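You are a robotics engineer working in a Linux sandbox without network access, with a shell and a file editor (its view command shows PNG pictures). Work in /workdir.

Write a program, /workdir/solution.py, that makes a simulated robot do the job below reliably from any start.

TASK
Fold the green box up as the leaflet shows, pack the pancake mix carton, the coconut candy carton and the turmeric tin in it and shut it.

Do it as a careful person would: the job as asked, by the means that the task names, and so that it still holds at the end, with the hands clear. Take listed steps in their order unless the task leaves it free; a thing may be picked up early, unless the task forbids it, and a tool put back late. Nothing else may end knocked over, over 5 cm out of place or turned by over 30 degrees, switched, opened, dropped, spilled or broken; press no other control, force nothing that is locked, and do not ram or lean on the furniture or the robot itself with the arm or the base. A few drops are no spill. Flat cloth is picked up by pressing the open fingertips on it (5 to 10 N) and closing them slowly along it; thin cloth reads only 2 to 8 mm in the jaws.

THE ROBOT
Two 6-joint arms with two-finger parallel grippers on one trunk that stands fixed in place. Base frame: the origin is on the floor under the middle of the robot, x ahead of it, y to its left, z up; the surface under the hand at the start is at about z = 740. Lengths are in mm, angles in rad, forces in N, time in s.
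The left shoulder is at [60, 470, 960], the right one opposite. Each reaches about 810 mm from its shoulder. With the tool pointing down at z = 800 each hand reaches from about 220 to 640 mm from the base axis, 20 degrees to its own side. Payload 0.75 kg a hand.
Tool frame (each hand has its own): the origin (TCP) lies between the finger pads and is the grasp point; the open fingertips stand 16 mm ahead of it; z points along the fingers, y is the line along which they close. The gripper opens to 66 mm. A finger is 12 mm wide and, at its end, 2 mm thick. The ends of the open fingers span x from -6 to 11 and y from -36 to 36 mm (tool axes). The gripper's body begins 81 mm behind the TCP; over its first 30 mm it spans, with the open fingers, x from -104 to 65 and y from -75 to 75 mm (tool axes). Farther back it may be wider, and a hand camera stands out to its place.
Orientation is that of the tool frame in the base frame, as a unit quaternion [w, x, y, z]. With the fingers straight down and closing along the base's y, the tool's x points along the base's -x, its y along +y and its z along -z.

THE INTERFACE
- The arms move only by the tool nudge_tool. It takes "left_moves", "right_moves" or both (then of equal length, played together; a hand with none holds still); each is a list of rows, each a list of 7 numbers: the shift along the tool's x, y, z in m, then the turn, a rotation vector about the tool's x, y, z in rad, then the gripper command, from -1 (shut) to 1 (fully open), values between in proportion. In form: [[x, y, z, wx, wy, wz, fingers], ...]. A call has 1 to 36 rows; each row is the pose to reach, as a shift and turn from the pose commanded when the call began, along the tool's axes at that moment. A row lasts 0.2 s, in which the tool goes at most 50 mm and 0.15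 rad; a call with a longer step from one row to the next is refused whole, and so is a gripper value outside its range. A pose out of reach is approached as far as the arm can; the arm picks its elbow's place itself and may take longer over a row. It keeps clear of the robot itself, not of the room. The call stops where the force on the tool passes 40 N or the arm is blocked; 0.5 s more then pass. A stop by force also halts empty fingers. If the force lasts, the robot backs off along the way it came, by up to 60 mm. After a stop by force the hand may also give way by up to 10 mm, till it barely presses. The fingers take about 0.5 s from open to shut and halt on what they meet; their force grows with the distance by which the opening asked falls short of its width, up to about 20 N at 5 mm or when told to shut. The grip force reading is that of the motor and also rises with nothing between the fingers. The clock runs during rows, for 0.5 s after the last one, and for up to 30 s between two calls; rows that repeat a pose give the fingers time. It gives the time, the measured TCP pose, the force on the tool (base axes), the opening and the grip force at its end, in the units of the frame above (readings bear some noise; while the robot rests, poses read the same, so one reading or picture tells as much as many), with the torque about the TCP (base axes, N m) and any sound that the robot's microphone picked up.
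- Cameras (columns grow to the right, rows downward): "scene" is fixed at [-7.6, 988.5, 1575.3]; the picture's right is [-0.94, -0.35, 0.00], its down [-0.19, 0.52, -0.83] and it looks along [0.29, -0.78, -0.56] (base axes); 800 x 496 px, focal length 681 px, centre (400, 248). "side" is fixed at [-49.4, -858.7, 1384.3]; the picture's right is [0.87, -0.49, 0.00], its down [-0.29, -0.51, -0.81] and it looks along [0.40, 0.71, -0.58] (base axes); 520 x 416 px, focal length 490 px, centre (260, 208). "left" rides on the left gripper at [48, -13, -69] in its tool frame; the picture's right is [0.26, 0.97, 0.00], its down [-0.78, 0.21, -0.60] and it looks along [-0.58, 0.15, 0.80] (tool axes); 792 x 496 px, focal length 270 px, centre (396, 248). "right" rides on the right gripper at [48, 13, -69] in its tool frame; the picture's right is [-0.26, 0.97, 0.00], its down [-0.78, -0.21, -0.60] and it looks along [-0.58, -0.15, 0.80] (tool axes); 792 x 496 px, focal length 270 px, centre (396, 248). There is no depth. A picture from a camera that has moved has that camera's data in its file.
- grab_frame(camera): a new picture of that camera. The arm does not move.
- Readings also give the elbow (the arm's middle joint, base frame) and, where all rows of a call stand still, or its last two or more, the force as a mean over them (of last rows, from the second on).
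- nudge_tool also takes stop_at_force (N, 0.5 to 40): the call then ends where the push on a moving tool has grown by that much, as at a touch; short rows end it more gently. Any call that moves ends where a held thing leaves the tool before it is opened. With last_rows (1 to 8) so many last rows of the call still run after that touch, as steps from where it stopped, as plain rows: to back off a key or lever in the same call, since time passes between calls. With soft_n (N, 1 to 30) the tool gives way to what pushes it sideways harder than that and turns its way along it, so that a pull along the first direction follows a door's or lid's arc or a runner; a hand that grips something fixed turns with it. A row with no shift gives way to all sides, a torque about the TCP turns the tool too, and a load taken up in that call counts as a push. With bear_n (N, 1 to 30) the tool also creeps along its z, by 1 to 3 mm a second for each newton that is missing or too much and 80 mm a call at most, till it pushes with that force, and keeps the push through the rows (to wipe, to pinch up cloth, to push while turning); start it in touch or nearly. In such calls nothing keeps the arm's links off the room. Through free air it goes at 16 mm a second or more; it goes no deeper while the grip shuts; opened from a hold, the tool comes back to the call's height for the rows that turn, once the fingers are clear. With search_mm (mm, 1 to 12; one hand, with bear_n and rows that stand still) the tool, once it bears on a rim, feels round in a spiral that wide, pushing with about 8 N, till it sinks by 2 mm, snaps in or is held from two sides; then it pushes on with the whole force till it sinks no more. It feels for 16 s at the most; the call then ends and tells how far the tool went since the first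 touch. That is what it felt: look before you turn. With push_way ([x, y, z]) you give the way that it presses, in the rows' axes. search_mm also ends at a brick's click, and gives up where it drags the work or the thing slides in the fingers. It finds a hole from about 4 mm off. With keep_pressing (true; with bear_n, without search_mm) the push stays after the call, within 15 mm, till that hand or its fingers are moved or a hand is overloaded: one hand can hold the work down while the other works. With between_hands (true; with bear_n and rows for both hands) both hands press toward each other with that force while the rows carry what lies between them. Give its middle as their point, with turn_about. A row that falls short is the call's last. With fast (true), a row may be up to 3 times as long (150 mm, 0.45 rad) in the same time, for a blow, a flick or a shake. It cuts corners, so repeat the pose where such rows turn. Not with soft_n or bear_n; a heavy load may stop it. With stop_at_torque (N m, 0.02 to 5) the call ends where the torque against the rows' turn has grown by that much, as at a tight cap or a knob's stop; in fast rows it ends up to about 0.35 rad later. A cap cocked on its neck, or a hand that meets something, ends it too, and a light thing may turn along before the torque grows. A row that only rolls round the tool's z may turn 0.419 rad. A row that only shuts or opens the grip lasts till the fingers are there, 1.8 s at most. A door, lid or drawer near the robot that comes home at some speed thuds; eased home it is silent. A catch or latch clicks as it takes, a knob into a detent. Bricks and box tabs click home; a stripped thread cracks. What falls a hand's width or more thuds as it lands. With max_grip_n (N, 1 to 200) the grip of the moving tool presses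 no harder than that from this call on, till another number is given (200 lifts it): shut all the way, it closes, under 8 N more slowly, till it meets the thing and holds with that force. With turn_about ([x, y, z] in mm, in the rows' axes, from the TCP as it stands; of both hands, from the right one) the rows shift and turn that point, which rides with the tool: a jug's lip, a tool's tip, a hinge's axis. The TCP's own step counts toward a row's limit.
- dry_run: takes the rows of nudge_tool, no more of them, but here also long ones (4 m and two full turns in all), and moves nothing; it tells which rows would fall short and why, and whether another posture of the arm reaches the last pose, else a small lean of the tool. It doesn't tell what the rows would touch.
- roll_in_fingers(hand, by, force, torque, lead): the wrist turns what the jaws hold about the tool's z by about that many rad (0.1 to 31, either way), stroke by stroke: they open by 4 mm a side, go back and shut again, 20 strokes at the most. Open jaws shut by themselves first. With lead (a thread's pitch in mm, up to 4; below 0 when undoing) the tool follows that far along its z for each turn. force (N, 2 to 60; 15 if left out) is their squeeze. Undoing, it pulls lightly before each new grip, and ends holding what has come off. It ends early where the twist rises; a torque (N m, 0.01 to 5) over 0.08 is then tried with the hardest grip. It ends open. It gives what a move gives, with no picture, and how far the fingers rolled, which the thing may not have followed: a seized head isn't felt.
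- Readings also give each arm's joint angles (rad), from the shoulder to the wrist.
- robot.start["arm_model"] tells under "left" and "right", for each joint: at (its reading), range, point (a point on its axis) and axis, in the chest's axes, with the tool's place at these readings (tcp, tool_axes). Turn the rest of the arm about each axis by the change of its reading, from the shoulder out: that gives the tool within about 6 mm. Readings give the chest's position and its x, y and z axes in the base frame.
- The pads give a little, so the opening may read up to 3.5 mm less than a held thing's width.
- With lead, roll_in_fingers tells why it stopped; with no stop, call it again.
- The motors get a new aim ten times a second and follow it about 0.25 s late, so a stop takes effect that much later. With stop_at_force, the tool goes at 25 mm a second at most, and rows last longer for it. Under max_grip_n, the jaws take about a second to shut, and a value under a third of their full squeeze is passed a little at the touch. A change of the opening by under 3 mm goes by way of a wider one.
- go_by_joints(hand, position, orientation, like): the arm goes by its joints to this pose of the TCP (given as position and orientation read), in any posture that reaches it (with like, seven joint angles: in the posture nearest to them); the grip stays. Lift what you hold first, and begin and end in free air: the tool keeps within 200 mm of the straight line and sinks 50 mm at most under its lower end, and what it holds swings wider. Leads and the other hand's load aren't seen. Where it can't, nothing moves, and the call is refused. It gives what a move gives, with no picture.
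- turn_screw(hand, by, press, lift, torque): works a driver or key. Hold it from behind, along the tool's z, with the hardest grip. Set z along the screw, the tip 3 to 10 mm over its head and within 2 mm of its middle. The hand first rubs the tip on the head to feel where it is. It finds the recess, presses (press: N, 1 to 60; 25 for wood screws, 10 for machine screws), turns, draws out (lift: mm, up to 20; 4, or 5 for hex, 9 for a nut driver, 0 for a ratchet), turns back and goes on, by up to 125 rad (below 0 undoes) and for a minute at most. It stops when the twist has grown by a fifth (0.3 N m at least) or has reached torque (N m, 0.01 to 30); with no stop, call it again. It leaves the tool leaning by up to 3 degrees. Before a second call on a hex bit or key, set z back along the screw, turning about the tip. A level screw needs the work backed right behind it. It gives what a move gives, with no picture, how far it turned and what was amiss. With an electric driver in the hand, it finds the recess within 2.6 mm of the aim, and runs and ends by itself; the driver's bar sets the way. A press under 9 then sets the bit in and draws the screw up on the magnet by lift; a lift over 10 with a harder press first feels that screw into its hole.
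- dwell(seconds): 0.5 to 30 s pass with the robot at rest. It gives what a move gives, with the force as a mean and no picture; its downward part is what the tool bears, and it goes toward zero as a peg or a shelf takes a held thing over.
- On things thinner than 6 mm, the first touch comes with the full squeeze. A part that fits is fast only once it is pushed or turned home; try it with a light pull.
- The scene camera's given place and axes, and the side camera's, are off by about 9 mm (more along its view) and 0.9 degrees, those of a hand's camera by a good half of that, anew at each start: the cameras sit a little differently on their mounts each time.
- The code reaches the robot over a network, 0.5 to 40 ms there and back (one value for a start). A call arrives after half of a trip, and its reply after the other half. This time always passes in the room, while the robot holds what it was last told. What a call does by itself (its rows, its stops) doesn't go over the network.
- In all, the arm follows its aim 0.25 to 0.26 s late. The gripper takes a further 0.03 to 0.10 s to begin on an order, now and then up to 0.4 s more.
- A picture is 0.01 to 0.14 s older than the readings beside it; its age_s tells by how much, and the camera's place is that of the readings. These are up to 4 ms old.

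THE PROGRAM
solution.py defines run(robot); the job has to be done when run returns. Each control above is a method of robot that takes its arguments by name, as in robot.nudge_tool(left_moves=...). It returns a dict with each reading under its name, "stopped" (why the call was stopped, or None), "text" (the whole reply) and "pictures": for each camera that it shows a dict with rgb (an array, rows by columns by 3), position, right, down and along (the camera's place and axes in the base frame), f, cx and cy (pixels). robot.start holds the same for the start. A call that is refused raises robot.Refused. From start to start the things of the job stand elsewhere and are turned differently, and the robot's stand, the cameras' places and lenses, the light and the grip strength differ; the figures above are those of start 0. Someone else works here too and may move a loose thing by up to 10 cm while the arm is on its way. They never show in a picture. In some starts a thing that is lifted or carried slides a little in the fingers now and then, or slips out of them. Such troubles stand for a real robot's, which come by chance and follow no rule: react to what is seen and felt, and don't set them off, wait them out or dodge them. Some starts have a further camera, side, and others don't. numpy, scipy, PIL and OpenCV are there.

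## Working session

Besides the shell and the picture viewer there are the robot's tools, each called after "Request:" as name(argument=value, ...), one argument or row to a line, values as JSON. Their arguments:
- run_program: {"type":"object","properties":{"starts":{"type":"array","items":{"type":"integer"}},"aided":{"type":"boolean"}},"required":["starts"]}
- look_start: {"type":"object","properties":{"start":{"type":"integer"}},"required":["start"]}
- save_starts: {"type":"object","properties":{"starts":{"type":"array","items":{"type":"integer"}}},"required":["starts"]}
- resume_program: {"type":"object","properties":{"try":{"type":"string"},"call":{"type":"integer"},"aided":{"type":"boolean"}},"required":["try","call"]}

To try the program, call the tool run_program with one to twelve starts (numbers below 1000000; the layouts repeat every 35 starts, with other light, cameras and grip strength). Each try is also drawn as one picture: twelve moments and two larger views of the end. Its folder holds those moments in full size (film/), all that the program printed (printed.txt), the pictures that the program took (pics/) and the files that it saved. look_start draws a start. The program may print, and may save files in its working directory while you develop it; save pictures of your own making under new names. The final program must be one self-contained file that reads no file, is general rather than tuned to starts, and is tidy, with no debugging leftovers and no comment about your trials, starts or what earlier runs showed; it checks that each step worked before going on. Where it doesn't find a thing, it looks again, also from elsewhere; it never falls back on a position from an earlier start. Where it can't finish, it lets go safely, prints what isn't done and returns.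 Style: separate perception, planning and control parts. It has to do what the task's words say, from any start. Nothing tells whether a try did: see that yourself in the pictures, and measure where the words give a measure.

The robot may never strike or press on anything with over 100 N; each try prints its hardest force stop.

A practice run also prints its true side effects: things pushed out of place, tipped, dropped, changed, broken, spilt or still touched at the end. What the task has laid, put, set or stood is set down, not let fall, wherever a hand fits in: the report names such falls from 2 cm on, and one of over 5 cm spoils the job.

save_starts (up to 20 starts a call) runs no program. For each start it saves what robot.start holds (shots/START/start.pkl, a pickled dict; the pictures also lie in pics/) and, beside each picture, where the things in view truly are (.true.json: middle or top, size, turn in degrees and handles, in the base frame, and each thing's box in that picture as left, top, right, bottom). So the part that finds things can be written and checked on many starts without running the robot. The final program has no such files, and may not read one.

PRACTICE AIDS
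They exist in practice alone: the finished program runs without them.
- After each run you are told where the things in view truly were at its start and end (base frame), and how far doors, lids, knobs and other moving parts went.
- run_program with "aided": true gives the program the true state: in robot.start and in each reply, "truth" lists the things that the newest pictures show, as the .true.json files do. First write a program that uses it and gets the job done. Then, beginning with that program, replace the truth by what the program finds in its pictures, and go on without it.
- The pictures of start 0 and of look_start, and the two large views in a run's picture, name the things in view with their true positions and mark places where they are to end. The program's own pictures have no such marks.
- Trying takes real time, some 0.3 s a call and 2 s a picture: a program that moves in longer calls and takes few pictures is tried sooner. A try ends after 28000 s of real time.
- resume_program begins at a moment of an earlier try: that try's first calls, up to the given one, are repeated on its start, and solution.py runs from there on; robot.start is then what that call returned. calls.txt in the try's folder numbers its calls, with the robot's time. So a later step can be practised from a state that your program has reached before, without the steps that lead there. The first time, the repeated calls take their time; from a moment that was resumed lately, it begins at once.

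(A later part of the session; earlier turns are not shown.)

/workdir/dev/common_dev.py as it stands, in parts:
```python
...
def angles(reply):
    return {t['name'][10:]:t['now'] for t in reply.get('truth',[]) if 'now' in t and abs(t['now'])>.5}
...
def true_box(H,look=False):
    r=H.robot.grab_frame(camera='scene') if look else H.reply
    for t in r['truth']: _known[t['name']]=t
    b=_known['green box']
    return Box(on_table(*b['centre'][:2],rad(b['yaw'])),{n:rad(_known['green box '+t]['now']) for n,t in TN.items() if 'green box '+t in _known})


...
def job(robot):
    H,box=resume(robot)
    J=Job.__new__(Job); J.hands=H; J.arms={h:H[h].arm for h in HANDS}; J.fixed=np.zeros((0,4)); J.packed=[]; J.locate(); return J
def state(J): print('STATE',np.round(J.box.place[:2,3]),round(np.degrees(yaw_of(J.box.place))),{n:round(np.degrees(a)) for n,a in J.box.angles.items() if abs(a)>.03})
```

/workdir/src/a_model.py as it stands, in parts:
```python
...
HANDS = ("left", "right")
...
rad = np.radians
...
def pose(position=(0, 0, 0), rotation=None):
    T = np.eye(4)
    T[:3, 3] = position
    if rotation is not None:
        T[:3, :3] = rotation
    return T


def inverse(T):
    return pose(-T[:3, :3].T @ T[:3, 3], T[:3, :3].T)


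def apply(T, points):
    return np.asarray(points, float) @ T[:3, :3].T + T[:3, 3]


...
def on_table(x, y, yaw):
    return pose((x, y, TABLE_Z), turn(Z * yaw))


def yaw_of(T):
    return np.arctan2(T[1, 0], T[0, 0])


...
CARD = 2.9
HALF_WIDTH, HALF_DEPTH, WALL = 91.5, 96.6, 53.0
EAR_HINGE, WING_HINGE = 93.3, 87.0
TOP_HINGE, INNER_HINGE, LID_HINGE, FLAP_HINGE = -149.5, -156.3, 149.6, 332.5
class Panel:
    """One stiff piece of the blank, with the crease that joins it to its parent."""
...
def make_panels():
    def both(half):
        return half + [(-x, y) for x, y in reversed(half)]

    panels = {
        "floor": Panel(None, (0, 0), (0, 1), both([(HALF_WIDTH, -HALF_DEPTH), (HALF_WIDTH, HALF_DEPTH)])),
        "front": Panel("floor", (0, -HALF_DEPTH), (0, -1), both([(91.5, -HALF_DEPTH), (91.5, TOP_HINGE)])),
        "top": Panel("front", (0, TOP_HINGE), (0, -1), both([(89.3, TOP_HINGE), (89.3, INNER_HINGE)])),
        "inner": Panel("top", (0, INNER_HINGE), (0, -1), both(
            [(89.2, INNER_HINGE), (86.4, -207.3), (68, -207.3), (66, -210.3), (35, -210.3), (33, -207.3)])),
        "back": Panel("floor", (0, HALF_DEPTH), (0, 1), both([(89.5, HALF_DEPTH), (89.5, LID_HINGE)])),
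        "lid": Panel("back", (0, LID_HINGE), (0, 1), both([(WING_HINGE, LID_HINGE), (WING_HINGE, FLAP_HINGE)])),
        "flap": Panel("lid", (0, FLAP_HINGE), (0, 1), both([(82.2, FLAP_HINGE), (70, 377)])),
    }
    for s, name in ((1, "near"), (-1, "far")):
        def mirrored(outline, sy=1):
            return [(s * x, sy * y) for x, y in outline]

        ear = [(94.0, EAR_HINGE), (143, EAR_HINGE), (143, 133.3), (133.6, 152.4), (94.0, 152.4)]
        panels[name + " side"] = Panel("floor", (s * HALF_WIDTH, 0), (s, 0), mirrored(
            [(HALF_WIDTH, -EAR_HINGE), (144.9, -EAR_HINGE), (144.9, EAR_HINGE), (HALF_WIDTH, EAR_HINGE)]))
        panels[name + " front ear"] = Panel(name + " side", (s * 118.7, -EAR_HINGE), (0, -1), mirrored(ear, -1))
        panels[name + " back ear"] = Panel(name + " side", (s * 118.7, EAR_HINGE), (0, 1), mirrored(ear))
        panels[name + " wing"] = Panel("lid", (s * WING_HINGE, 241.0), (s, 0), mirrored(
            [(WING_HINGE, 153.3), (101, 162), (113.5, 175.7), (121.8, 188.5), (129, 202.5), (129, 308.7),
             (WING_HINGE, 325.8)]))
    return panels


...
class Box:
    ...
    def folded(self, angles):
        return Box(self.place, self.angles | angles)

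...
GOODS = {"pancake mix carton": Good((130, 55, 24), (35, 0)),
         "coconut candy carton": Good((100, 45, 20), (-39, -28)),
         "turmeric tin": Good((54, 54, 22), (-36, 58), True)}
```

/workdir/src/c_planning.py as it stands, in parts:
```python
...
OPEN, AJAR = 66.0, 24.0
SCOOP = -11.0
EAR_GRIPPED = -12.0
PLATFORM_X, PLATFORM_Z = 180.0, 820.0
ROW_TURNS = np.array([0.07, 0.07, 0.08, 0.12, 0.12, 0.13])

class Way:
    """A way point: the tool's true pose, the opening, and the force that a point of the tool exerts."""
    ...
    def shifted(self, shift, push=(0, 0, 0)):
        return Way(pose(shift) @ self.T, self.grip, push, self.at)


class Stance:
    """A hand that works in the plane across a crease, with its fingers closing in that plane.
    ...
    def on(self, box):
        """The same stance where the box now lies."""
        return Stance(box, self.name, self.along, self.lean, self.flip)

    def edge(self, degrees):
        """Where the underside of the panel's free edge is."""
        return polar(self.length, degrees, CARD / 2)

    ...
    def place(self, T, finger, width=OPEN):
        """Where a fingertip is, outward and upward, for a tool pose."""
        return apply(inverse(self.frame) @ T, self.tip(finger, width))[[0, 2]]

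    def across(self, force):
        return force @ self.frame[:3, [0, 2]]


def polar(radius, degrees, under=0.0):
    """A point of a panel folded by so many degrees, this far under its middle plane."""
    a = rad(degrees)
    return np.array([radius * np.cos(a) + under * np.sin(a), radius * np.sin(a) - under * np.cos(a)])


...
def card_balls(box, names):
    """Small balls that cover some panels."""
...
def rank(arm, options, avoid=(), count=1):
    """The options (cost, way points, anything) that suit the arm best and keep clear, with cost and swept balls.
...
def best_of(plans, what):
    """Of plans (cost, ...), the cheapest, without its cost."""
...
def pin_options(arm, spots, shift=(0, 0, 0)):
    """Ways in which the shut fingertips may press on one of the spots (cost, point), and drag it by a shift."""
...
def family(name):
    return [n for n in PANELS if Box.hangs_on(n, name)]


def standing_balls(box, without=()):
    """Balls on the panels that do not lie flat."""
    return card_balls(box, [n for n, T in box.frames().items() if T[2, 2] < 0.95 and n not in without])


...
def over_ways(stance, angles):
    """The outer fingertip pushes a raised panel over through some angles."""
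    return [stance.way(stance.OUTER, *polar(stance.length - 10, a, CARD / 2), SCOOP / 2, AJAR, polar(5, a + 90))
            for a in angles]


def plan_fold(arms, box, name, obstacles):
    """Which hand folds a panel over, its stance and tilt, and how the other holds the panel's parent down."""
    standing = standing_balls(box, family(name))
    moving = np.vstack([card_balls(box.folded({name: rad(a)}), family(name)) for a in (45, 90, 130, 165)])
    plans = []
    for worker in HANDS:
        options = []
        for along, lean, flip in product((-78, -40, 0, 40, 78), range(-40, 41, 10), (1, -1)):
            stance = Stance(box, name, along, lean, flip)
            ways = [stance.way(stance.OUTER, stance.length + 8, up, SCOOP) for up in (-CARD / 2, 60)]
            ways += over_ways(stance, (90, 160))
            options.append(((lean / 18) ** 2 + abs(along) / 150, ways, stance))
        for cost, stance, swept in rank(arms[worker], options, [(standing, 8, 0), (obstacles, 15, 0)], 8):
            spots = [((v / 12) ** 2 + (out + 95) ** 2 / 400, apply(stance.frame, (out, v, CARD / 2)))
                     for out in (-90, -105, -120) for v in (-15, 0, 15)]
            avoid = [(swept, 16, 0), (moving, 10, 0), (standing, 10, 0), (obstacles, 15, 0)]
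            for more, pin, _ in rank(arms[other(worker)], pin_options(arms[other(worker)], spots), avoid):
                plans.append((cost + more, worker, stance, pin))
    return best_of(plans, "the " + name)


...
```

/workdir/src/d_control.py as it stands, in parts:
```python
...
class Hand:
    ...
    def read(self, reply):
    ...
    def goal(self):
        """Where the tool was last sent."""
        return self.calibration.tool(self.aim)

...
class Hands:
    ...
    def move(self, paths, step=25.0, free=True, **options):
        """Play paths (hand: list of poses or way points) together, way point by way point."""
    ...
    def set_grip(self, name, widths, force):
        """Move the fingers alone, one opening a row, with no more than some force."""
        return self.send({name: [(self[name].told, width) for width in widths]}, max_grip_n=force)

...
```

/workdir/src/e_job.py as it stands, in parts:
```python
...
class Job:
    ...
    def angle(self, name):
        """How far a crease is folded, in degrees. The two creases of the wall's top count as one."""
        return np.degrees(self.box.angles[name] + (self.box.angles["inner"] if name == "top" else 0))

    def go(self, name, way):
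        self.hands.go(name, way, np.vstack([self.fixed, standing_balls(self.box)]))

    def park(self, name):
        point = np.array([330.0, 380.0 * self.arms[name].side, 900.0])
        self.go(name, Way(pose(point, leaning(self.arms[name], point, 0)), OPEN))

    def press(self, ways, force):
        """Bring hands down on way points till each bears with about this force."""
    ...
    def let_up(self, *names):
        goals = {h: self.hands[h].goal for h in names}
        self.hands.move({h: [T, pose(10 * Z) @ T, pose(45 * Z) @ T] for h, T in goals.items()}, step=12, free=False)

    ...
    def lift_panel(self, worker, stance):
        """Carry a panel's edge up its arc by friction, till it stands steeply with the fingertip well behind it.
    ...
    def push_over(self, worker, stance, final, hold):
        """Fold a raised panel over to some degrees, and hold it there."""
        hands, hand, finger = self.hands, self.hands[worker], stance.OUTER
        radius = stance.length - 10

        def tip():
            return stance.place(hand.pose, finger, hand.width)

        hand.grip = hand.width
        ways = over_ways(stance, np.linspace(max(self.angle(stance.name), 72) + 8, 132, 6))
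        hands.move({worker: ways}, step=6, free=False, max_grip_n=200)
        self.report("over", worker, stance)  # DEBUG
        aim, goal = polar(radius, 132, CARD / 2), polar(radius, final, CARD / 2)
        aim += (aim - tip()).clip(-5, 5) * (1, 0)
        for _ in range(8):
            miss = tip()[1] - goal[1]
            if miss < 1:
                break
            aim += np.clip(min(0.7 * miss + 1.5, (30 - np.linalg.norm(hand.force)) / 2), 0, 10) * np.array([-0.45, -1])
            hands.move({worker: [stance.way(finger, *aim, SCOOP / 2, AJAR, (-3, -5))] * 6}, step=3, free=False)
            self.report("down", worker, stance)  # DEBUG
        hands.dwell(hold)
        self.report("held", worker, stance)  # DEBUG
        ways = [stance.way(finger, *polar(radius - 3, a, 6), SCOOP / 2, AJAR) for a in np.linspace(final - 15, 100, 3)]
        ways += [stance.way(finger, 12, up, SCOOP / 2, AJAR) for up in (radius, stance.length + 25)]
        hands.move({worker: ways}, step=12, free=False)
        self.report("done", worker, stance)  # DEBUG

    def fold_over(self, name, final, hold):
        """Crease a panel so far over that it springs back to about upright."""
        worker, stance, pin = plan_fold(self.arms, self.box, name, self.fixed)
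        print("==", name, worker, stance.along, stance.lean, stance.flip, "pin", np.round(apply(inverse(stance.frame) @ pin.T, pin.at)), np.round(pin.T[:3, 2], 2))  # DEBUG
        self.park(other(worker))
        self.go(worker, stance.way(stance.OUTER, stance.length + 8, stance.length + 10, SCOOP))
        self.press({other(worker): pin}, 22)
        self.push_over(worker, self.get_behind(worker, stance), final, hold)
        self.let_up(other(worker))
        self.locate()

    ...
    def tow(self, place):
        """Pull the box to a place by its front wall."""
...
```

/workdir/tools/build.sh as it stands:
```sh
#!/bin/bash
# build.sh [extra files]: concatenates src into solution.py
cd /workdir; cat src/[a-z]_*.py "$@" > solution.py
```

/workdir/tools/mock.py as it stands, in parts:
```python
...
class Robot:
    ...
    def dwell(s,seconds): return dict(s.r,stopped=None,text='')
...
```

View /workdir/runs/049_start12/film.png

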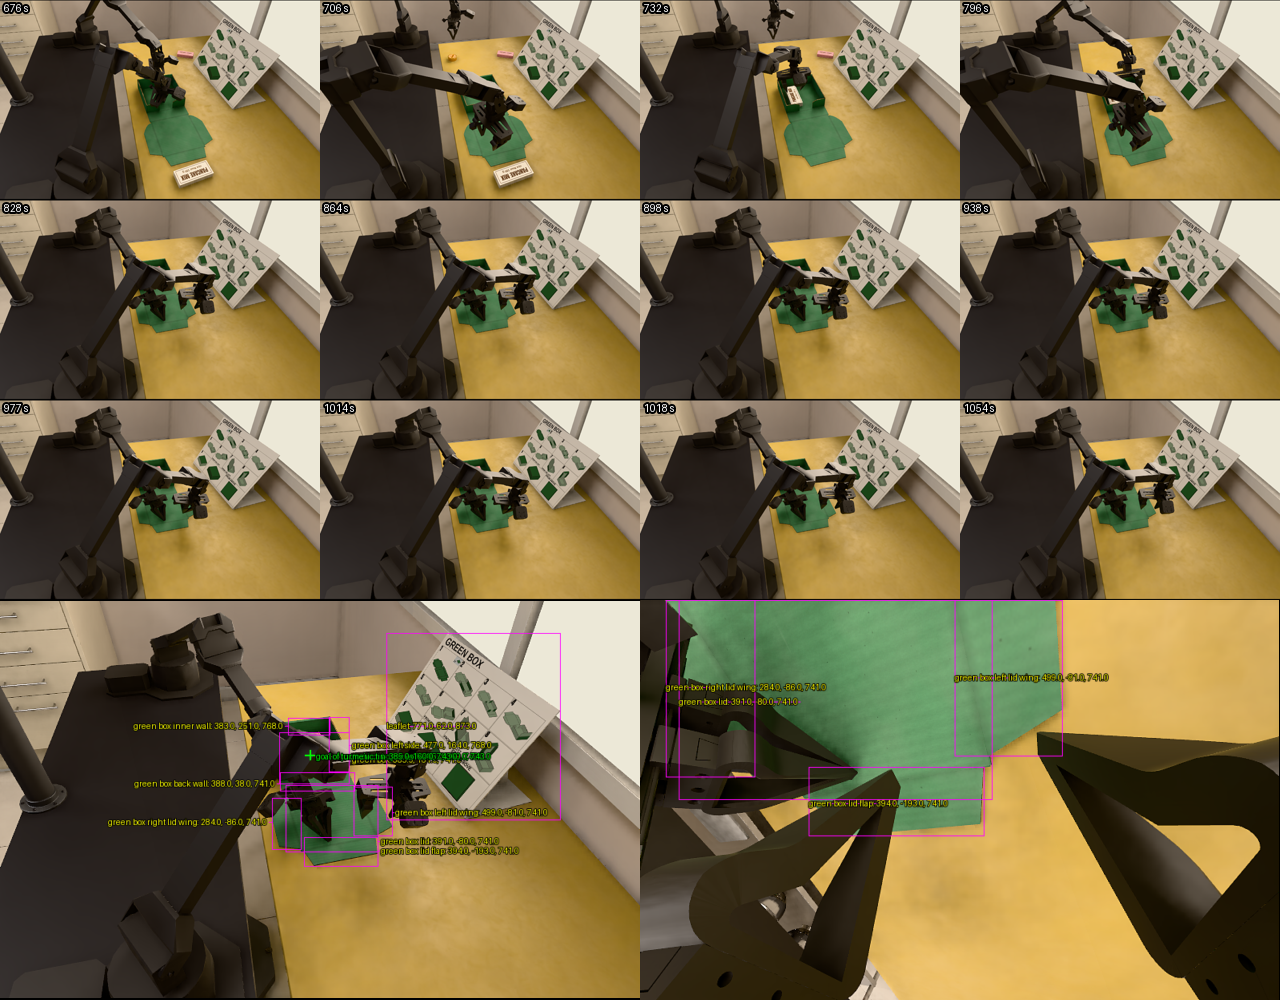

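```bash
cd /workdir
python3 - <<'E'
import re
p='src/a_model.py'; s=open(p).read()
s=s.replace('Panel("lid", (s * WING_HINGE, 241.0)','Panel("lid", (s * WING_HINGE, 255.0)')
open(p,'w').write(s)
p='src/c_planning.py'; s=open(p).read()
s=s.replace('''            stance = Stance(box, name, along, lean, flip)
            ways = [stance.way(stance.OUTER, stance.length + 8, up, SCOOP) for up in (-CARD / 2, 60)]
            ways += over_ways(stance, (90, 160))
''','''            if abs(along) > 40 and "side" not in name:
                continue
            stance = Stance(box, name, along, lean, flip)
            ways = [stance.way(stance.OUTER, stance.length + 8, up, SCOOP) for up in (-CARD / 2, 60)]
            ways += over_ways(stance, (90, final))
''')
s=s.replace('def plan_fold(arms, box, name, obstacles):','def plan_fold(arms, box, name, final, obstacles):')
s=s.replace('for a in (45, 90, 130, 165)])\n    plans = []','for a in np.linspace(45, final, 4)])\n    plans = []')
s=s.replace('''(out + 95) ** 2 / 400, apply(stance.frame, (out, v, CARD / 2)))
                     for out in (-90, -105, -120) for v in (-15, 0, 15)]''','''(out + 70) ** 2 / 700, apply(stance.frame, (out, v, CARD / 2)))
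                     for out in (-75, -90, -105, -120) for v in (-15, 0, 15)]''')
s+='''

def lid_point(angle, radius, under=CARD / 2):
    """A point on the lid's outer face, with the back wall and then the lid folded by so many degrees in all."""
    return polar(WALL, min(angle, 90)) + polar(radius, angle, under)


def flap_point(angle, flap, radius, under=CARD / 2):
    return lid_point(angle, FLAP_HINGE - LID_HINGE, 0) + polar(radius, angle + flap, under)


def spanning(stance, inner, outer, push=(0, 0)):
    """The way point that sets the two fingertips on two points."""
    span = outer - inner
    return stance.way(stance.INNER, *inner, np.degrees(np.arctan2(span[1], span[0])), np.linalg.norm(span), push)


def lifting_ways(stance, flap, angles, width=0.0):
    """The fingers hold the flap and carry the lid up through some angles."""
    return [stance.way(stance.MIDDLE, *(flap_point(a, flap - a / 5, 24, 0) - polar(a / 30, a)),
                       a + flap - a / 5 - 90, width) for a in angles]


def pushing_ways(stance, angles):
    """The shut fingers push the lid over from behind: first at its corner, then farther in."""
    ways = []
    for a in angles:
        tip = lid_point(a, np.interp(a, (72, 115), (158, 125)), 3.5)
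        if a < 72:
            tip = lid_point(a, FLAP_HINGE - LID_HINGE, 3.5) - polar(25, 72)
        ways.append(stance.way(stance.INNER, *tip, -45, 0.0, polar(2, a + 90)))
    return ways


def bracing_ways(stance):
    """One fingertip slides down the lid toward its hinge, and the other gets behind the back wall."""
    ways = [stance.way(stance.INNER, *lid_point(LID_HELD, s), -40, width, polar(300 / s, LID_HELD + 90))
            for s, width in ((100, 30.0), (70, OPEN), (52, OPEN))]
    return ways


def tucking_ways(stance):
    """One fingertip holds the lid down while the other folds the flap in and leads it behind the front wall."""
    return [spanning(stance, flap_point(a, flap, radius), lid_point(a, 160), (push, 0)) for a, flap, radius, push in (
        (135, 50, 33, 0), (150, 55, 33, 0), (158, 62, 33, 0), (159, 85, 33, 3), (159, 108, 33, 7),
        (166, 108, 32, 7), (171, 106, 22, 7))]


def plan_lid(arms, box, obstacles):
    """The right hand's stances for lifting and for pushing the lid, and the left hand's hold on the box meanwhile."""
    flap, stances, swept = np.degrees(box.angles["flap"]), [], []
    for path in (lambda s: lifting_ways(s, flap, (0, 40, LID_LIFTED)),
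                 lambda s: pushing_ways(s, (25, 60, 90, 125, LID_HELD)) + bracing_ways(s)):
        options = [(abs(lean) / 20, path(stance), stance) for lean, flip in product(range(-30, 31, 10), (1, -1))
                   for stance in [Stance(box, "back", 0, lean, flip)]]
        stance, balls = best_of(rank(arms["right"], options, [(obstacles, 15, 0)]), "raising the lid")
        stances.append(stance)
    lid = np.vstack([card_balls(box.folded({"back": rad(90), "lid": rad(a)}), family("lid")) for a in (0, 20, 40)])
    carton = GOODS["pancake mix carton"]
    spots = [((x / 50) ** 2, apply(box.place @ carton.berth, (x, 0, carton.size[2]))) for x in (-45, -25, 0)]
    avoid = [(lid, 20, 0), (standing_balls(box, family("back")), 5, 0), (obstacles, 15, 0)]
    return *stances, best_of(rank(arms["left"], pin_options(arms["left"], spots), avoid), "holding the box")[0]


def plan_tuck(arms, box, obstacles):
    options = [(abs(lean) / 15, tucking_ways(stance), stance) for lean, flip in product(range(-30, 31, 10), (1, -1))
               for stance in [Stance(box, "back", 0, lean, flip)]]
    return best_of(rank(arms["left"], options, [(obstacles, 15, 0)]), "tucking the flap in")[0]
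'''
s=s.replace('EAR_GRIPPED = -12.0\n','EAR_GRIPPED = -12.0\nLID_LIFTED, LID_HELD = 75.0, 150.0\n')
open(p,'w').write(s)
p='src/e_job.py'; s=open(p).read()
s=s.replace('plan_fold(self.arms, self.box, name, self.fixed)','plan_fold(self.arms, self.box, name, final, self.fixed)')
s=s.replace('''        ways = over_ways(stance, np.linspace(max(self.angle(stance.name), 72) + 8, 132, 6))
''','''        over = min(final, 132)
        ways = over_ways(stance, np.linspace(max(self.angle(stance.name), 72) + 8, over, 6))
''')
s=s.replace('aim, goal = polar(radius, 132, CARD / 2), polar(radius, final, CARD / 2)','aim, goal = polar(radius, over, CARD / 2), polar(radius, final, CARD / 2)')
s=s.replace('''        for _ in range(8):
            miss = tip()[1] - goal[1]
''','''        for _ in range(8 * (final > over)):
            miss = tip()[1] - goal[1]
''')
s=s.replace('''for a in np.linspace(final - 15, 100, 3)]
        ways += [stance.way(finger, 12, up, SCOOP / 2, AJAR) for up in (radius, stance.length + 25)]''','''for a in np.linspace(final - 15, 0.6 * final, 3)]
        out = polar(stance.length, 0.6 * final - 8)[0] + 10
        ways += [stance.way(finger, out, up, SCOOP / 2, AJAR) for up in (radius, stance.length + 25)]''')
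s+='''
    def lid_note(self, tag):  # DEBUG
        b = true_box(self.hands, True); S = Stance(b, "back", 0, 0, 1)  # DEBUG
        tips = {h: [np.round(apply(inverse(S.frame) @ self.hands[h].pose, (5.75, s * self.hands[h].width / 2, 16))[[0, 2]]).tolist() for s in (1, -1)] for h in HANDS}  # DEBUG
        print(tag, [round(np.degrees(b.angles[n])) for n in ("back", "lid", "flap", "near wing", "far wing")], np.round(b.place[:2, 3]), round(np.degrees(yaw_of(b.place))), tips, [np.round(S.across(self.hands[h].force)).tolist() for h in HANDS])  # DEBUG

    def lift_lid(self, stance):
        """Raise the back wall by the flap, till it stays well up."""
        hands, flap = self.hands, self.angle("flap")
        start = lifting_ways(stance, flap, [0], 34.0)[0]
        self.go("right", start.shifted(-45 * start.T[:3, 2]))
        hands.move({"right": [start]}, step=12)
        hands.set_grip("right", [0.0] * 3, 200)
        self.lid_note("pinched w%.1f" % hands["right"].width)  # DEBUG
        hands.move({"right": lifting_ways(stance, flap, np.linspace(0, LID_LIFTED, 12))}, step=18, free=False)
        hands.dwell(3)
        self.lid_note("lifted w%.1f" % hands["right"].width)  # DEBUG
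        back = lifting_ways(stance, flap, np.linspace(LID_LIFTED, 40, 5))
        free = Way(back[-1].T, 40.0)
        hands.move({"right": back + [free, free, free.shifted(-50 * free.T[:3, 2])]}, step=18, free=False)
        self.locate()

    def shut(self):
        hands = self.hands
        lifting, pushing, pin = plan_lid(self.arms, self.box, self.fixed)
        print("== lid", lifting.lean, lifting.flip, pushing.lean, pushing.flip, np.round(apply(inverse(self.box.place) @ pin.T, pin.at)), np.round(pin.T[:3, 2], 2))  # DEBUG
        self.park("right")
        self.press({"left": pin}, 14)
        self.lift_lid(lifting)
        self.lid_note("rest")  # DEBUG
        ways = pushing_ways(pushing.on(self.box), np.linspace(self.angle("back") + self.angle("lid") - 10, 125, 14))
        self.go("right", ways[0].shifted(-30 * ways[0].T[:3, 2]))
        for part in (ways[:5], ways[5:10], ways[10:]):
            hands.move({"right": part}, step=15, free=False)
            self.lid_note("pushed")  # DEBUG
        self.box = self.box.folded({"back": rad(90), "lid": rad(37)})
        hands.move({"left": [pose(-up * pin.T[:3, 2] + 0.4 * up * Z) @ pin.T for up in (0, 15, 70)]}, step=12, free=False)
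        self.locate()
        pushing = pushing.on(self.box)
        hands.move({"right": pushing_ways(pushing, np.linspace(125, LID_HELD, 5))}, step=10, free=False)
        self.lid_note("lower")  # DEBUG
        hands.move({"right": bracing_ways(pushing)}, step=8, free=False)
        self.lid_note("braced")  # DEBUG
        self.locate()
        stance = plan_tuck(self.arms, self.box, np.vstack([self.fixed, hands.balls("right")]))
        ways = tucking_ways(stance)
        self.go("left", ways[0].shifted(-25 * ways[0].T[:3, 2]))
        for way in ways:
            hands.move({"left": [way]}, step=5, free=False)
            self.lid_note("tuck")  # DEBUG
        hands.move({"left": [stance.way(stance.OUTER, *lid_point(a, 165), 15, OPEN, (0, -push))
                             for a, push in ((171, 0), (175, 3), (180, 8), (180, 12))]}, step=5, free=False)
        self.lid_note("shut")  # DEBUG
        hands.dwell(3)
        self.let_up(*HANDS)
        self.lid_note("end")  # DEBUG
'''
open(p,'w').write(s)
E
cat > dev/e20.py <<'E'
def run(robot):
    J=job(robot); state(J)
    M=os.environ.get('MOCK')
    if M: Job.get_behind=lambda s,w,st:(s.lift_panel(w,st),st)[1];Job.locate=lambda s:None
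    for n,a in (('far wing',164),('near wing',164),('flap',110)):
        J.fold_over(n,a,5 if a>130 else 2); state(J)
        if M: J.box=J.box.folded({n:rad(.6*(a-10))})
    J.park('right')
    J.tow(on_table(385,30,np.pi)); state(J)
    if M: J.box.place=on_table(385,30,np.pi)
    J.shut()
    J.park('left'); J.park('right'); J.hands.dwell(5); J.locate(); state(J)
E
grep -n . runs/049_start12/calls.txt | sed -n '1,3p'; awk '$1>440 && $1<500' runs/049_start12/calls.txt | cut -c1-110 | tail -42; cat tools/mock.py
```

```text
1:1 2.2 s nudge_tool
2:2 3.9 s nudge_tool
3:3 4.0 s grab_frame
458 784.7 s nudge_tool
459 785.4 s nudge_tool
460 786.2 s nudge_tool
461 787.1 s nudge_tool
462 788.9 s nudge_tool
463 789.6 s nudge_tool
464 790.4 s nudge_tool
465 791.1 s nudge_tool
466 792.4 s nudge_tool
467 794.6 s nudge_tool
468 796.1 s nudge_tool
469 796.2 s grab_frame
470 796.9 s nudge_tool
471 801.7 s nudge_tool
472 803.0 s nudge_tool
473 804.4 s nudge_tool
474 807.7 s nudge_tool
475 808.9 s nudge_tool
476 810.4 s nudge_tool
477 810.5 s grab_frame
478 813.5 s nudge_tool
479 817.2 s nudge_tool
480 824.6 s nudge_tool
481 825.5 s nudge_tool
482 826.9 s nudge_tool
483 827.6 s nudge_tool
484 827.6 s grab_frame
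485 828.6 s nudge_tool
486 829.3 s nudge_tool
487 830.1 s nudge_tool
488 830.9 s nudge_tool
489 832.3 s nudge_tool
490 833.0 s nudge_tool
491 833.7 s nudge_tool
492 834.5 s nudge_tool
493 840.2 s nudge_tool
494 841.4 s nudge_tool
495 842.3 s nudge_tool
496 843.7 s nudge_tool
497 845.2 s nudge_tool
498 845.9 s nudge_tool
499 846.7 s nudge_tool
"""mock.py [run_dir call]: runs solution.py on an ideal robot to catch errors"""
import sys,os,pickle,glob,json,io,contextlib; os.environ['MOCK']='1'
sys.path.insert(0,'/workdir'); sys.path.insert(0,'/workdir/tools')
import numpy as np, solution as S, common
s0=common.start(0)
class Robot:
    class Refused(Exception): pass
    def __init__(s,start):
        s.start=start; s.arm={h:S.Arm(h,s0) for h in S.HANDS}; s.r=dict(start); s.t=0; s.calls=0
        s.q={h:np.array(start[h+'_joint angles'])[S.Arm.JOINTS] for h in S.HANDS}
    def nudge_tool(s,**k):
        s.calls+=1
        for h in S.HANDS:
            rows=k.get(h+'_moves')
            if not rows: continue
            T0=s.arm[h].tool(s.q[h]); n=len(rows)
            for r in rows:
                q=s.arm[h].joints(T0@S.pose(np.array(r[:3])*1000,S.turn(r[3:6])),s.q[h])
                if q is None: print('MOCK unreachable',h); continue
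                s.q[h]=q
            s.r[h+'_joint angles']=list(np.insert(s.q[h],2,0)); s.r[h+'_position']=list(s.arm[h].tool(s.q[h])[:3,3]); s.r[h+'_grip_width']=(rows[-1][6]+1)*33
        s.t+=n*.2+.5
        return dict(s.r,stopped=None,text='')
    def grab_frame(s,camera): s.calls+=1; return dict(pictures={camera:s0['pictures'][camera]},truth=s.r.get('truth',[]))
    def go_by_joints(s,**k): return dict(s.r,stopped=None,text='')
    def dwell(s,seconds): return dict(s.r,stopped=None,text='')
if len(sys.argv)>2:
    t=[l.split()[1] for l in open(sys.argv[1]+'/calls.txt') if l.split()[0]==sys.argv[2]][0]
    fs=[f for f in glob.glob('/workdir/tmp/st/*.pkl') if abs(float(os.path.basename(f).split('_')[0])-float(t))<.06]
    start=pickle.load(open(max(fs,key=os.path.getmtime),'rb'))['reply']
else:
    d=pickle.load(open('/workdir/tmp/state_cal12.pkl','rb')); start=dict(s0)
    for h in S.HANDS:
        q=d['hands'][h]['q']; start[h+'_joint angles']=list(np.insert(q,2,0)); start[h+'_position']=list(S.Arm(h,s0).tool(q)[:3,3])
    start['truth']=list(common.truth(12).values())
R=Robot(start); out=io.StringIO()
try:
    with contextlib.redirect_stdout(out): S.run(R)
finally:
    L=out.getvalue().split('\n'); print('\n'.join([l for l in L[:-4] if 'MOCK' in l][:8]+L[-int(os.environ.get("N",4)):])); print('mock time',round(R.t),'calls',R.calls)
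```

```bash
cd /workdir; tools/build.sh dev/common_dev.py dev/e20.py; time N=150 python3 tools/mock.py runs/049_start12 476 2>&1 | grep -E "plan|==|MOCK|Error|Failed|mock|line|STATE" | cut -c1-200
```

```text
STATE [385. 160.] -179 {'front': 90, 'top': 93, 'inner': 86, 'near side': 90, 'near back ear': 90, 'far side': 90, 'far back ear': 90}
  plan the far wing 6.9
== far wing right 0 20 1 pin [-90.   0.   1.] [ 0.61 -0.43 -0.67]
STATE [385. 160.] -179 {'front': 90, 'top': 93, 'inner': 86, 'near side': 90, 'near back ear': 90, 'far side': 90, 'far back ear': 90}
  plan the near wing 12.8
== near wing right 0 -10 1 pin [-90. -15.   1.] [ 0.08 -0.74 -0.67]
STATE [385. 160.] -179 {'front': 90, 'top': 93, 'inner': 86, 'near side': 90, 'near back ear': 90, 'far side': 90, 'far back ear': 90, 'far wing': 92}
  plan the flap 4.4
== flap right 0 0 1 pin [-105.   -0.    1.] [ 0.07 -0.64 -0.77]
STATE [385. 160.] -179 {'front': 90, 'top': 93, 'inner': 86, 'near side': 90, 'near back ear': 90, 'near wing': 92, 'far side': 90, 'far back ear': 90, 'far wing': 92}
STATE [385. 160.] -179 {'front': 90, 'top': 93, 'inner': 86, 'flap': 60, 'near side': 90, 'near back ear': 90, 'near wing': 92, 'far side': 90, 'far back ear': 90, 'far wing': 92}
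  plan raising the lid 5.7
  plan raising the lid 0.0
  plan holding the box 3.7
== lid 10 -1 0 -1 [ 35. -25.  27.] [-0.17 -0.62 -0.77]
  plan tucking the flap in 1.2
STATE [385.  30.] 180 {'front': 90, 'top': 93, 'inner': 86, 'back': 90, 'lid': 37, 'flap': 60, 'near side': 90, 'near back ear': 90, 'near wing': 92, 'far side': 90, 'far back ear': 90, 'far wing': 92
mock time 274 calls 198
real	0m7.282s
user	0m7.182s
sys	0m0.098s
```

Request:
resume_program(
  try="runs/049_start12",
  call=476,
  aided=true,
)

```text
start 12: the program crashed; ended at 1234 s after 273 calls; force stops 0; side effects: kit box lid is still touched; picture: runs/050_start12/film.png
truly, at the start (base frame, mm): green box middle [459.0, 78.0, 741.0], turned -175.0 degrees; pancake mix carton middle [408.0, -432.0, 752.0], turned -172.0 degrees; green box inside top [459.0, 76.0, 743.0], turned -175.0 degrees; coconut candy carton middle [631.0, 349.0, 750.0], turned -27.0 degrees; turmeric tin middle [300.0, 374.0, 751.0], turned -114.0 degrees; green box right back ear middle [353.0, -55.0, 741.0], turned to 0.0 degrees (shut 90.0, open 0.0); green box right lid wing middle [374.0, -176.0, 741.0], turned to 0.0 degrees (shut 90.0, open 0.0); green box back wall middle [470.0, -45.0, 741.0], turned to -0.0 degrees (shut 90.0, open 0.0); green box right front ear middle [330.0, 189.0, 741.0], turned to -0.0 degrees (shut 90.0, open 0.0); green box right side middle [341.0, 67.0, 741.0], turned to 0.0 degrees (shut 90.0, open 0.0); green box lid middle [481.0, -162.0, 741.0], turned to 0.0 degrees (shut 90.0, open 0.0); green box inner wall middle [441.0, 260.0, 741.0], turned to -0.0 degrees (shut 90.0, open 0.0); green box wall top middle [444.0, 230.0, 741.0], turned to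 -0.0 degrees (shut 90.0, open 0.0); green box front wall middle [447.0, 201.0, 741.0], turned to -0.0 degrees (shut 90.0, open 0.0); green box lid flap middle [492.0, -275.0, 741.0], turned to 0.0 degrees (shut 90.0, open 0.0); green box left back ear middle [588.0, -33.0, 741.0], turned to 0.0 degrees (shut 90.0, open 0.0)
truly, at the end (base frame, mm): green box middle [387.0, 156.0, 741.0], turned 179.0 degrees; pancake mix carton middle [344.0, 156.0, 755.0], turned 86.0 degrees; green box inside top [387.0, 154.0, 743.0], turned 179.0 degrees; coconut candy carton middle [422.0, 181.0, 753.0], turned -90.0 degrees; turmeric tin middle [418.0, 102.0, 754.0], turned -117.0 degrees; green box lid middle [383.0, -86.0, 741.0], turned to 0.0 degrees (shut 90.0, open 0.0); green box left lid wing middle [466.0, -91.0, 762.0], turned to 99.1 degrees (shut 90.0, open 0.0); green box right lid wing middle [275.0, -87.0, 741.0], turned to 0.1 degrees (shut 90.0, open 0.0); green box back wall middle [385.0, 32.0, 741.0], turned to -0.0 degrees (shut 90.0, open 0.0); green box lid flap middle [381.0, -199.0, 742.0], turned to 0.2 degrees (shut 90.0, open 0.0); green box right back ear middle [323.0, 63.0, 768.0], turned to 89.2 degrees (shut 90.0, open 0.0); green box left back ear middle [447.0, 61.0, 768.0], turned to 89.2 degrees (shut 90.0, open 0.0); green box right side middle [295.0, 157.0, 768.0], turned to 89.7 degrees (shut 90.0, open 0.0); green box left side middle [478.0, 154.0, 768.0], turned to 89.5 degrees (shut 90.0, open 0.0); green box inner wall middle [388.0, 245.0, 768.0], turned to 86.6 degrees (shut 90.0, open 0.0); green box wall top middle [388.0, 249.0, 794.0], turned to 92.6 degrees (shut 90.0, open 0.0)
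truly, parts that move: green box right back ear turns from 90 (shut) to 0 (open) degrees: 0 at the start, 0 to 89.6 on the way, 89.2 at the end; green box right lid wing turns from 90 (shut) to 0 (open) degrees: 0 at the start, 0 to 2.1 on the way, 0.1 at the end; green box back wall turns from 90 (shut) to 0 (open) degrees: -0 at the start, -0.1 to 0.2 on the way, -0 at the end; green box right front ear turns from 90 (shut) to 0 (open) degrees: -0 at the start, -0 to -0 on the way, -0 at the end; green box right side turns from 90 (shut) to 0 (open) degrees: 0 at the start, 0 to 90.3 on the way, 89.7 at the end; green box lid turns from 90 (shut) to 0 (open) degrees: 0 at the start, -0.1 to 0.1 on the way, 0 at the end; green box inner wall turns from 90 (shut) to 0 (open) degrees: -0 at the start, -0 to 101.9 on the way, 86.6 at the end; green box wall top turns from 90 (shut) to 0 (open) degrees: -0 at the start, -0 to 94.8 on the way, 92.6 at the end
ar wing': 99}
  plan the near wing 23.3
== near wing left -40 10 -1 pin [-90.  15.   1.] [-0.14  0.73 -0.67]
press {'right': (array([-1.6,  0.5, 20.4]), np.float64(19.4))}
edge w45 tip [43.3 -0.1] r,u 43.3 -0.2 F [6. 9.] ang 0.1 [ 0. -0.]
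nudged tip [43.4  1.4] r,u 43.5 0.0 F [ 3. -4.] ang 1.8 [ 0. -0.]
edge w45 tip [43.1 -0.1] r,u 43.1 -1.2 F [5. 9.] ang 1.4 [ 0. -0.]
raised w0 tip [-13.6  40.3] r,u -13.3 40.4 F [2. 1.] ang 0.4 [-1. -0.]
edge w40 tip [41.9 -0.3] r,u 41.9 -0.4 F [5. 8.] ang 0.2 [0. 0.]
nudged tip [43.   1.1] r,u 43.0 -0.1 F [ 4. -4.] ang 1.6 [-1. -0.]
edge w40 tip [41.6 -0.2] r,u 41.6 -1.2 F [ 7. 11.] ang 1.3 [0. 0.]
raised w0 tip [-12.3  39. ] r,u -12.3 39.0 F [3. 0.] ang 0.1 [-1. -0.]
edge w39 tip [42.6 -0.2] r,u 42.6 -0.3 F [6. 6.] ang 0.1 [ 0. -0.]
nudged tip [42.5  1.1] r,u 42.5 -0.1 F [ 5. -4.] ang 1.6 [ 0. -0.]
edge w39 tip [42.5 -0.5] r,u 42.5 -1.5 F [ 6. 11.] ang 1.4 [0. 0.]
raised w0 tip [-13.8  39.7] r,u -13.7 39.7 F [2. 2.] ang 0.1 [0. 0.]
edge w38 tip [41.8 -0.2] r,u 41.8 -0.3 F [7. 9.] ang 0.1 [0. 0.]
nudged tip [41.6  1.1] r,u 41.6 -0.2 F [ 6. -3.] ang 1.8 [0. 0.]
edge w36 tip [45.2 -0.1] r,u 45.2 -1.2 F [6. 4.] ang 1.4 [-4.  2.]
raised w0 tip [-10.5  42.2] r,u -10.5 42.2 F [1. 2.] ang 0.1 [-4.  2.]
edge w40 tip [45.1 -0.2] r,u 45.1 -0.3 F [ 8. 10.] ang 0.1 [0. 0.]
nudged tip [45.2  1.1] r,u 45.2 -0.1 F [ 5. -3.] ang 1.6 [0. 0.]
edge w38 tip [44.8  0.1] r,u 44.8 -1.0 F [9. 5.] ang 1.5 [ 0. -0.]
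raised w0 tip [-12.6  38.7] r,u -12.5 38.7 F [2. 0.] ang 0.1 [0. 0.]
edge w44 tip [44.5 -0. ] r,u 44.5 -0.1 F [8. 7.] ang 0.1 [0. 0.]
nudged tip [44.5  1.4] r,u 44.5 -0.3 F [ 4. -4.] ang 2.1 [0. 0.]
edge w34 tip [43.4 -0.3] r,u 43.4 -1.3 F [8. 7.] ang 1.4 [0. 0.]
raised w0 tip [-13.8  40. ] r,u -13.8 40.0 F [1. 1.] ang 0.1 [0. 0.]
Traceback (most recent call last):
  File "solution.py", line 1586, in run
    J.fold_over(n,a,5 if a>130 else 2); state(J)
    ~~~~~~~~~~~^^^^^^^^^^^^^^^^^^^^^^^
  File "solution.py", line 1292, in fold_over
    self.push_over(worker, self.get_behind(worker, stance), final, hold)
                           ~~~~~~~~~~~~~~~^^^^^^^^^^^^^^^^
  File "solution.py", line 1253, in get_behind
    raise Failed(f"the {stance.name} could not be lifted")
<run_path>.Failed: the near wing could not be lifted
```

```bash
cd /workdir; cut -c1-230 runs/050_start12/printed.txt | head -90
```

```text
resumed at 810.50_387.7_-379.3.pkl off 0.80
STATE [387. 161.] -179 {'front': 90, 'top': 93, 'inner': 86, 'near side': 90, 'near back ear': 90, 'far side': 90, 'far back ear': 90}
  plan the far wing 7.1
== far wing right 0 20 1 pin [-90.   0.   1.] [ 0.61 -0.42 -0.67]
press {'left': (array([-1.5, -1. , 19.9]), np.float64(20.3))}
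edge w56 tip [45.1 -0.9] r,u 45.1 -1.0 F [6. 3.] ang 0.1 [0. 0.]
nudged tip [44.4  1.6] r,u 44.4 -0.9 F [13. -4.] ang 3.3 [0. 0.]
edge w52 tip [48.2 -0.7] r,u 48.2 -1.1 F [3. 1.] ang 0.4 [-4. -2.]
raised w0 tip [-10.7  33.5] r,u -10.5 33.5 F [1. 2.] ang 0.2 [-5. -3.]
edge w56 tip [44.7 -0.5] r,u 44.7 -0.8 F [2. 1.] ang 0.4 [0. 0.]
nudged tip [44.7  0.8] r,u 44.7 -0.8 F [10. -3.] ang 2.1 [0. 0.]
edge w52 tip [48.1 -1.1] r,u 48.1 -2.1 F [4. 2.] ang 1.2 [-4. -1.]
raised w0 tip [-9.8 33.2] r,u -4.7 34.3 F [ 3. -0.] ang 8.6 [-5. -2.]
edge w49 tip [46.3  0.6] r,u 45.7 -7.6 F [4. 1.] ang 10.1 [-4. -1.]
raised w22 tip [ 7.2 35.9] r,u 36.4 -3.2 F [ 7. -3.] ang 83.8 [-4. -2.]
over tip [-20.1  28.6] r,u 34.8 -3.1 F [5. 1.] ang 130.1 [0. 0.]
down tip [-31.2  10.5] r,u 32.8 -2.7 F [2. 5.] ang 166.1 [0. 0.]
held tip [-32.3   8.8] r,u 33.4 -2.6 F [3. 5.] ang 169.1 [0. 0.]
done tip [11.7 71.1] r,u 68.3 -23.0 F [-1. -2.] ang 99.3 [0. 0.]
STATE [385. 157.] 178 {'front': 90, 'top': 93, 'inner': 86, 'near side': 90, 'near back ear': 89, 'far side': 90, 'far back ear': 89, 'far wing': 99}
  plan the near wing 23.3
== near wing left -40 10 -1 pin [-90.  15.   1.] [-0.14  0.73 -0.67]
press {'right': (array([-1.6,  0.5, 20.4]), np.float64(19.4))}
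edge w45 tip [43.3 -0.1] r,u 43.3 -0.2 F [6. 9.] ang 0.1 [ 0. -0.]
nudged tip [43.4  1.4] r,u 43.5 0.0 F [ 3. -4.] ang 1.8 [ 0. -0.]
edge w45 tip [43.1 -0.1] r,u 43.1 -1.2 F [5. 9.] ang 1.4 [ 0. -0.]
raised w0 tip [-13.6  40.3] r,u -13.3 40.4 F [2. 1.] ang 0.4 [-1. -0.]
edge w40 tip [41.9 -0.3] r,u 41.9 -0.4 F [5. 8.] ang 0.2 [0. 0.]
nudged tip [43.   1.1] r,u 43.0 -0.1 F [ 4. -4.] ang 1.6 [-1. -0.]
edge w40 tip [41.6 -0.2] r,u 41.6 -1.2 F [ 7. 11.] ang 1.3 [0. 0.]
raised w0 tip [-12.3  39. ] r,u -12.3 39.0 F [3. 0.] ang 0.1 [-1. -0.]
edge w39 tip [42.6 -0.2] r,u 42.6 -0.3 F [6. 6.] ang 0.1 [ 0. -0.]
nudged tip [42.5  1.1] r,u 42.5 -0.1 F [ 5. -4.] ang 1.6 [ 0. -0.]
edge w39 tip [42.5 -0.5] r,u 42.5 -1.5 F [ 6. 11.] ang 1.4 [0. 0.]
raised w0 tip [-13.8  39.7] r,u -13.7 39.7 F [2. 2.] ang 0.1 [0. 0.]
edge w38 tip [41.8 -0.2] r,u 41.8 -0.3 F [7. 9.] ang 0.1 [0. 0.]
nudged tip [41.6  1.1] r,u 41.6 -0.2 F [ 6. -3.] ang 1.8 [0. 0.]
edge w36 tip [45.2 -0.1] r,u 45.2 -1.2 F [6. 4.] ang 1.4 [-4.  2.]
raised w0 tip [-10.5  42.2] r,u -10.5 42.2 F [1. 2.] ang 0.1 [-4.  2.]
edge w40 tip [45.1 -0.2] r,u 45.1 -0.3 F [ 8. 10.] ang 0.1 [0. 0.]
nudged tip [45.2  1.1] r,u 45.2 -0.1 F [ 5. -3.] ang 1.6 [0. 0.]
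edge w38 tip [44.8  0.1] r,u 44.8 -1.0 F [9. 5.] ang 1.5 [ 0. -0.]
raised w0 tip [-12.6  38.7] r,u -12.5 38.7 F [2. 0.] ang 0.1 [0. 0.]
edge w44 tip [44.5 -0. ] r,u 44.5 -0.1 F [8. 7.] ang 0.1 [0. 0.]
nudged tip [44.5  1.4] r,u 44.5 -0.3 F [ 4. -4.] ang 2.1 [0. 0.]
edge w34 tip [43.4 -0.3] r,u 43.4 -1.3 F [8. 7.] ang 1.4 [0. 0.]
raised w0 tip [-13.8  40. ] r,u -13.8 40.0 F [1. 1.] ang 0.1 [0. 0.]
Traceback (most recent call last):
  File "solution.py", line 1586, in run
    J.fold_over(n,a,5 if a>130 else 2); state(J)
    ~~~~~~~~~~~^^^^^^^^^^^^^^^^^^^^^^^
  File "solution.py", line 1292, in fold_over
    self.push_over(worker, self.get_behind(worker, stance), final, hold)
                           ~~~~~~~~~~~~~~~^^^^^^^^^^^^^^^^
  File "solution.py", line 1253, in get_behind
    raise Failed(f"the {stance.name} could not be lifted")
<run_path>.Failed: the near wing could not be lifted
```

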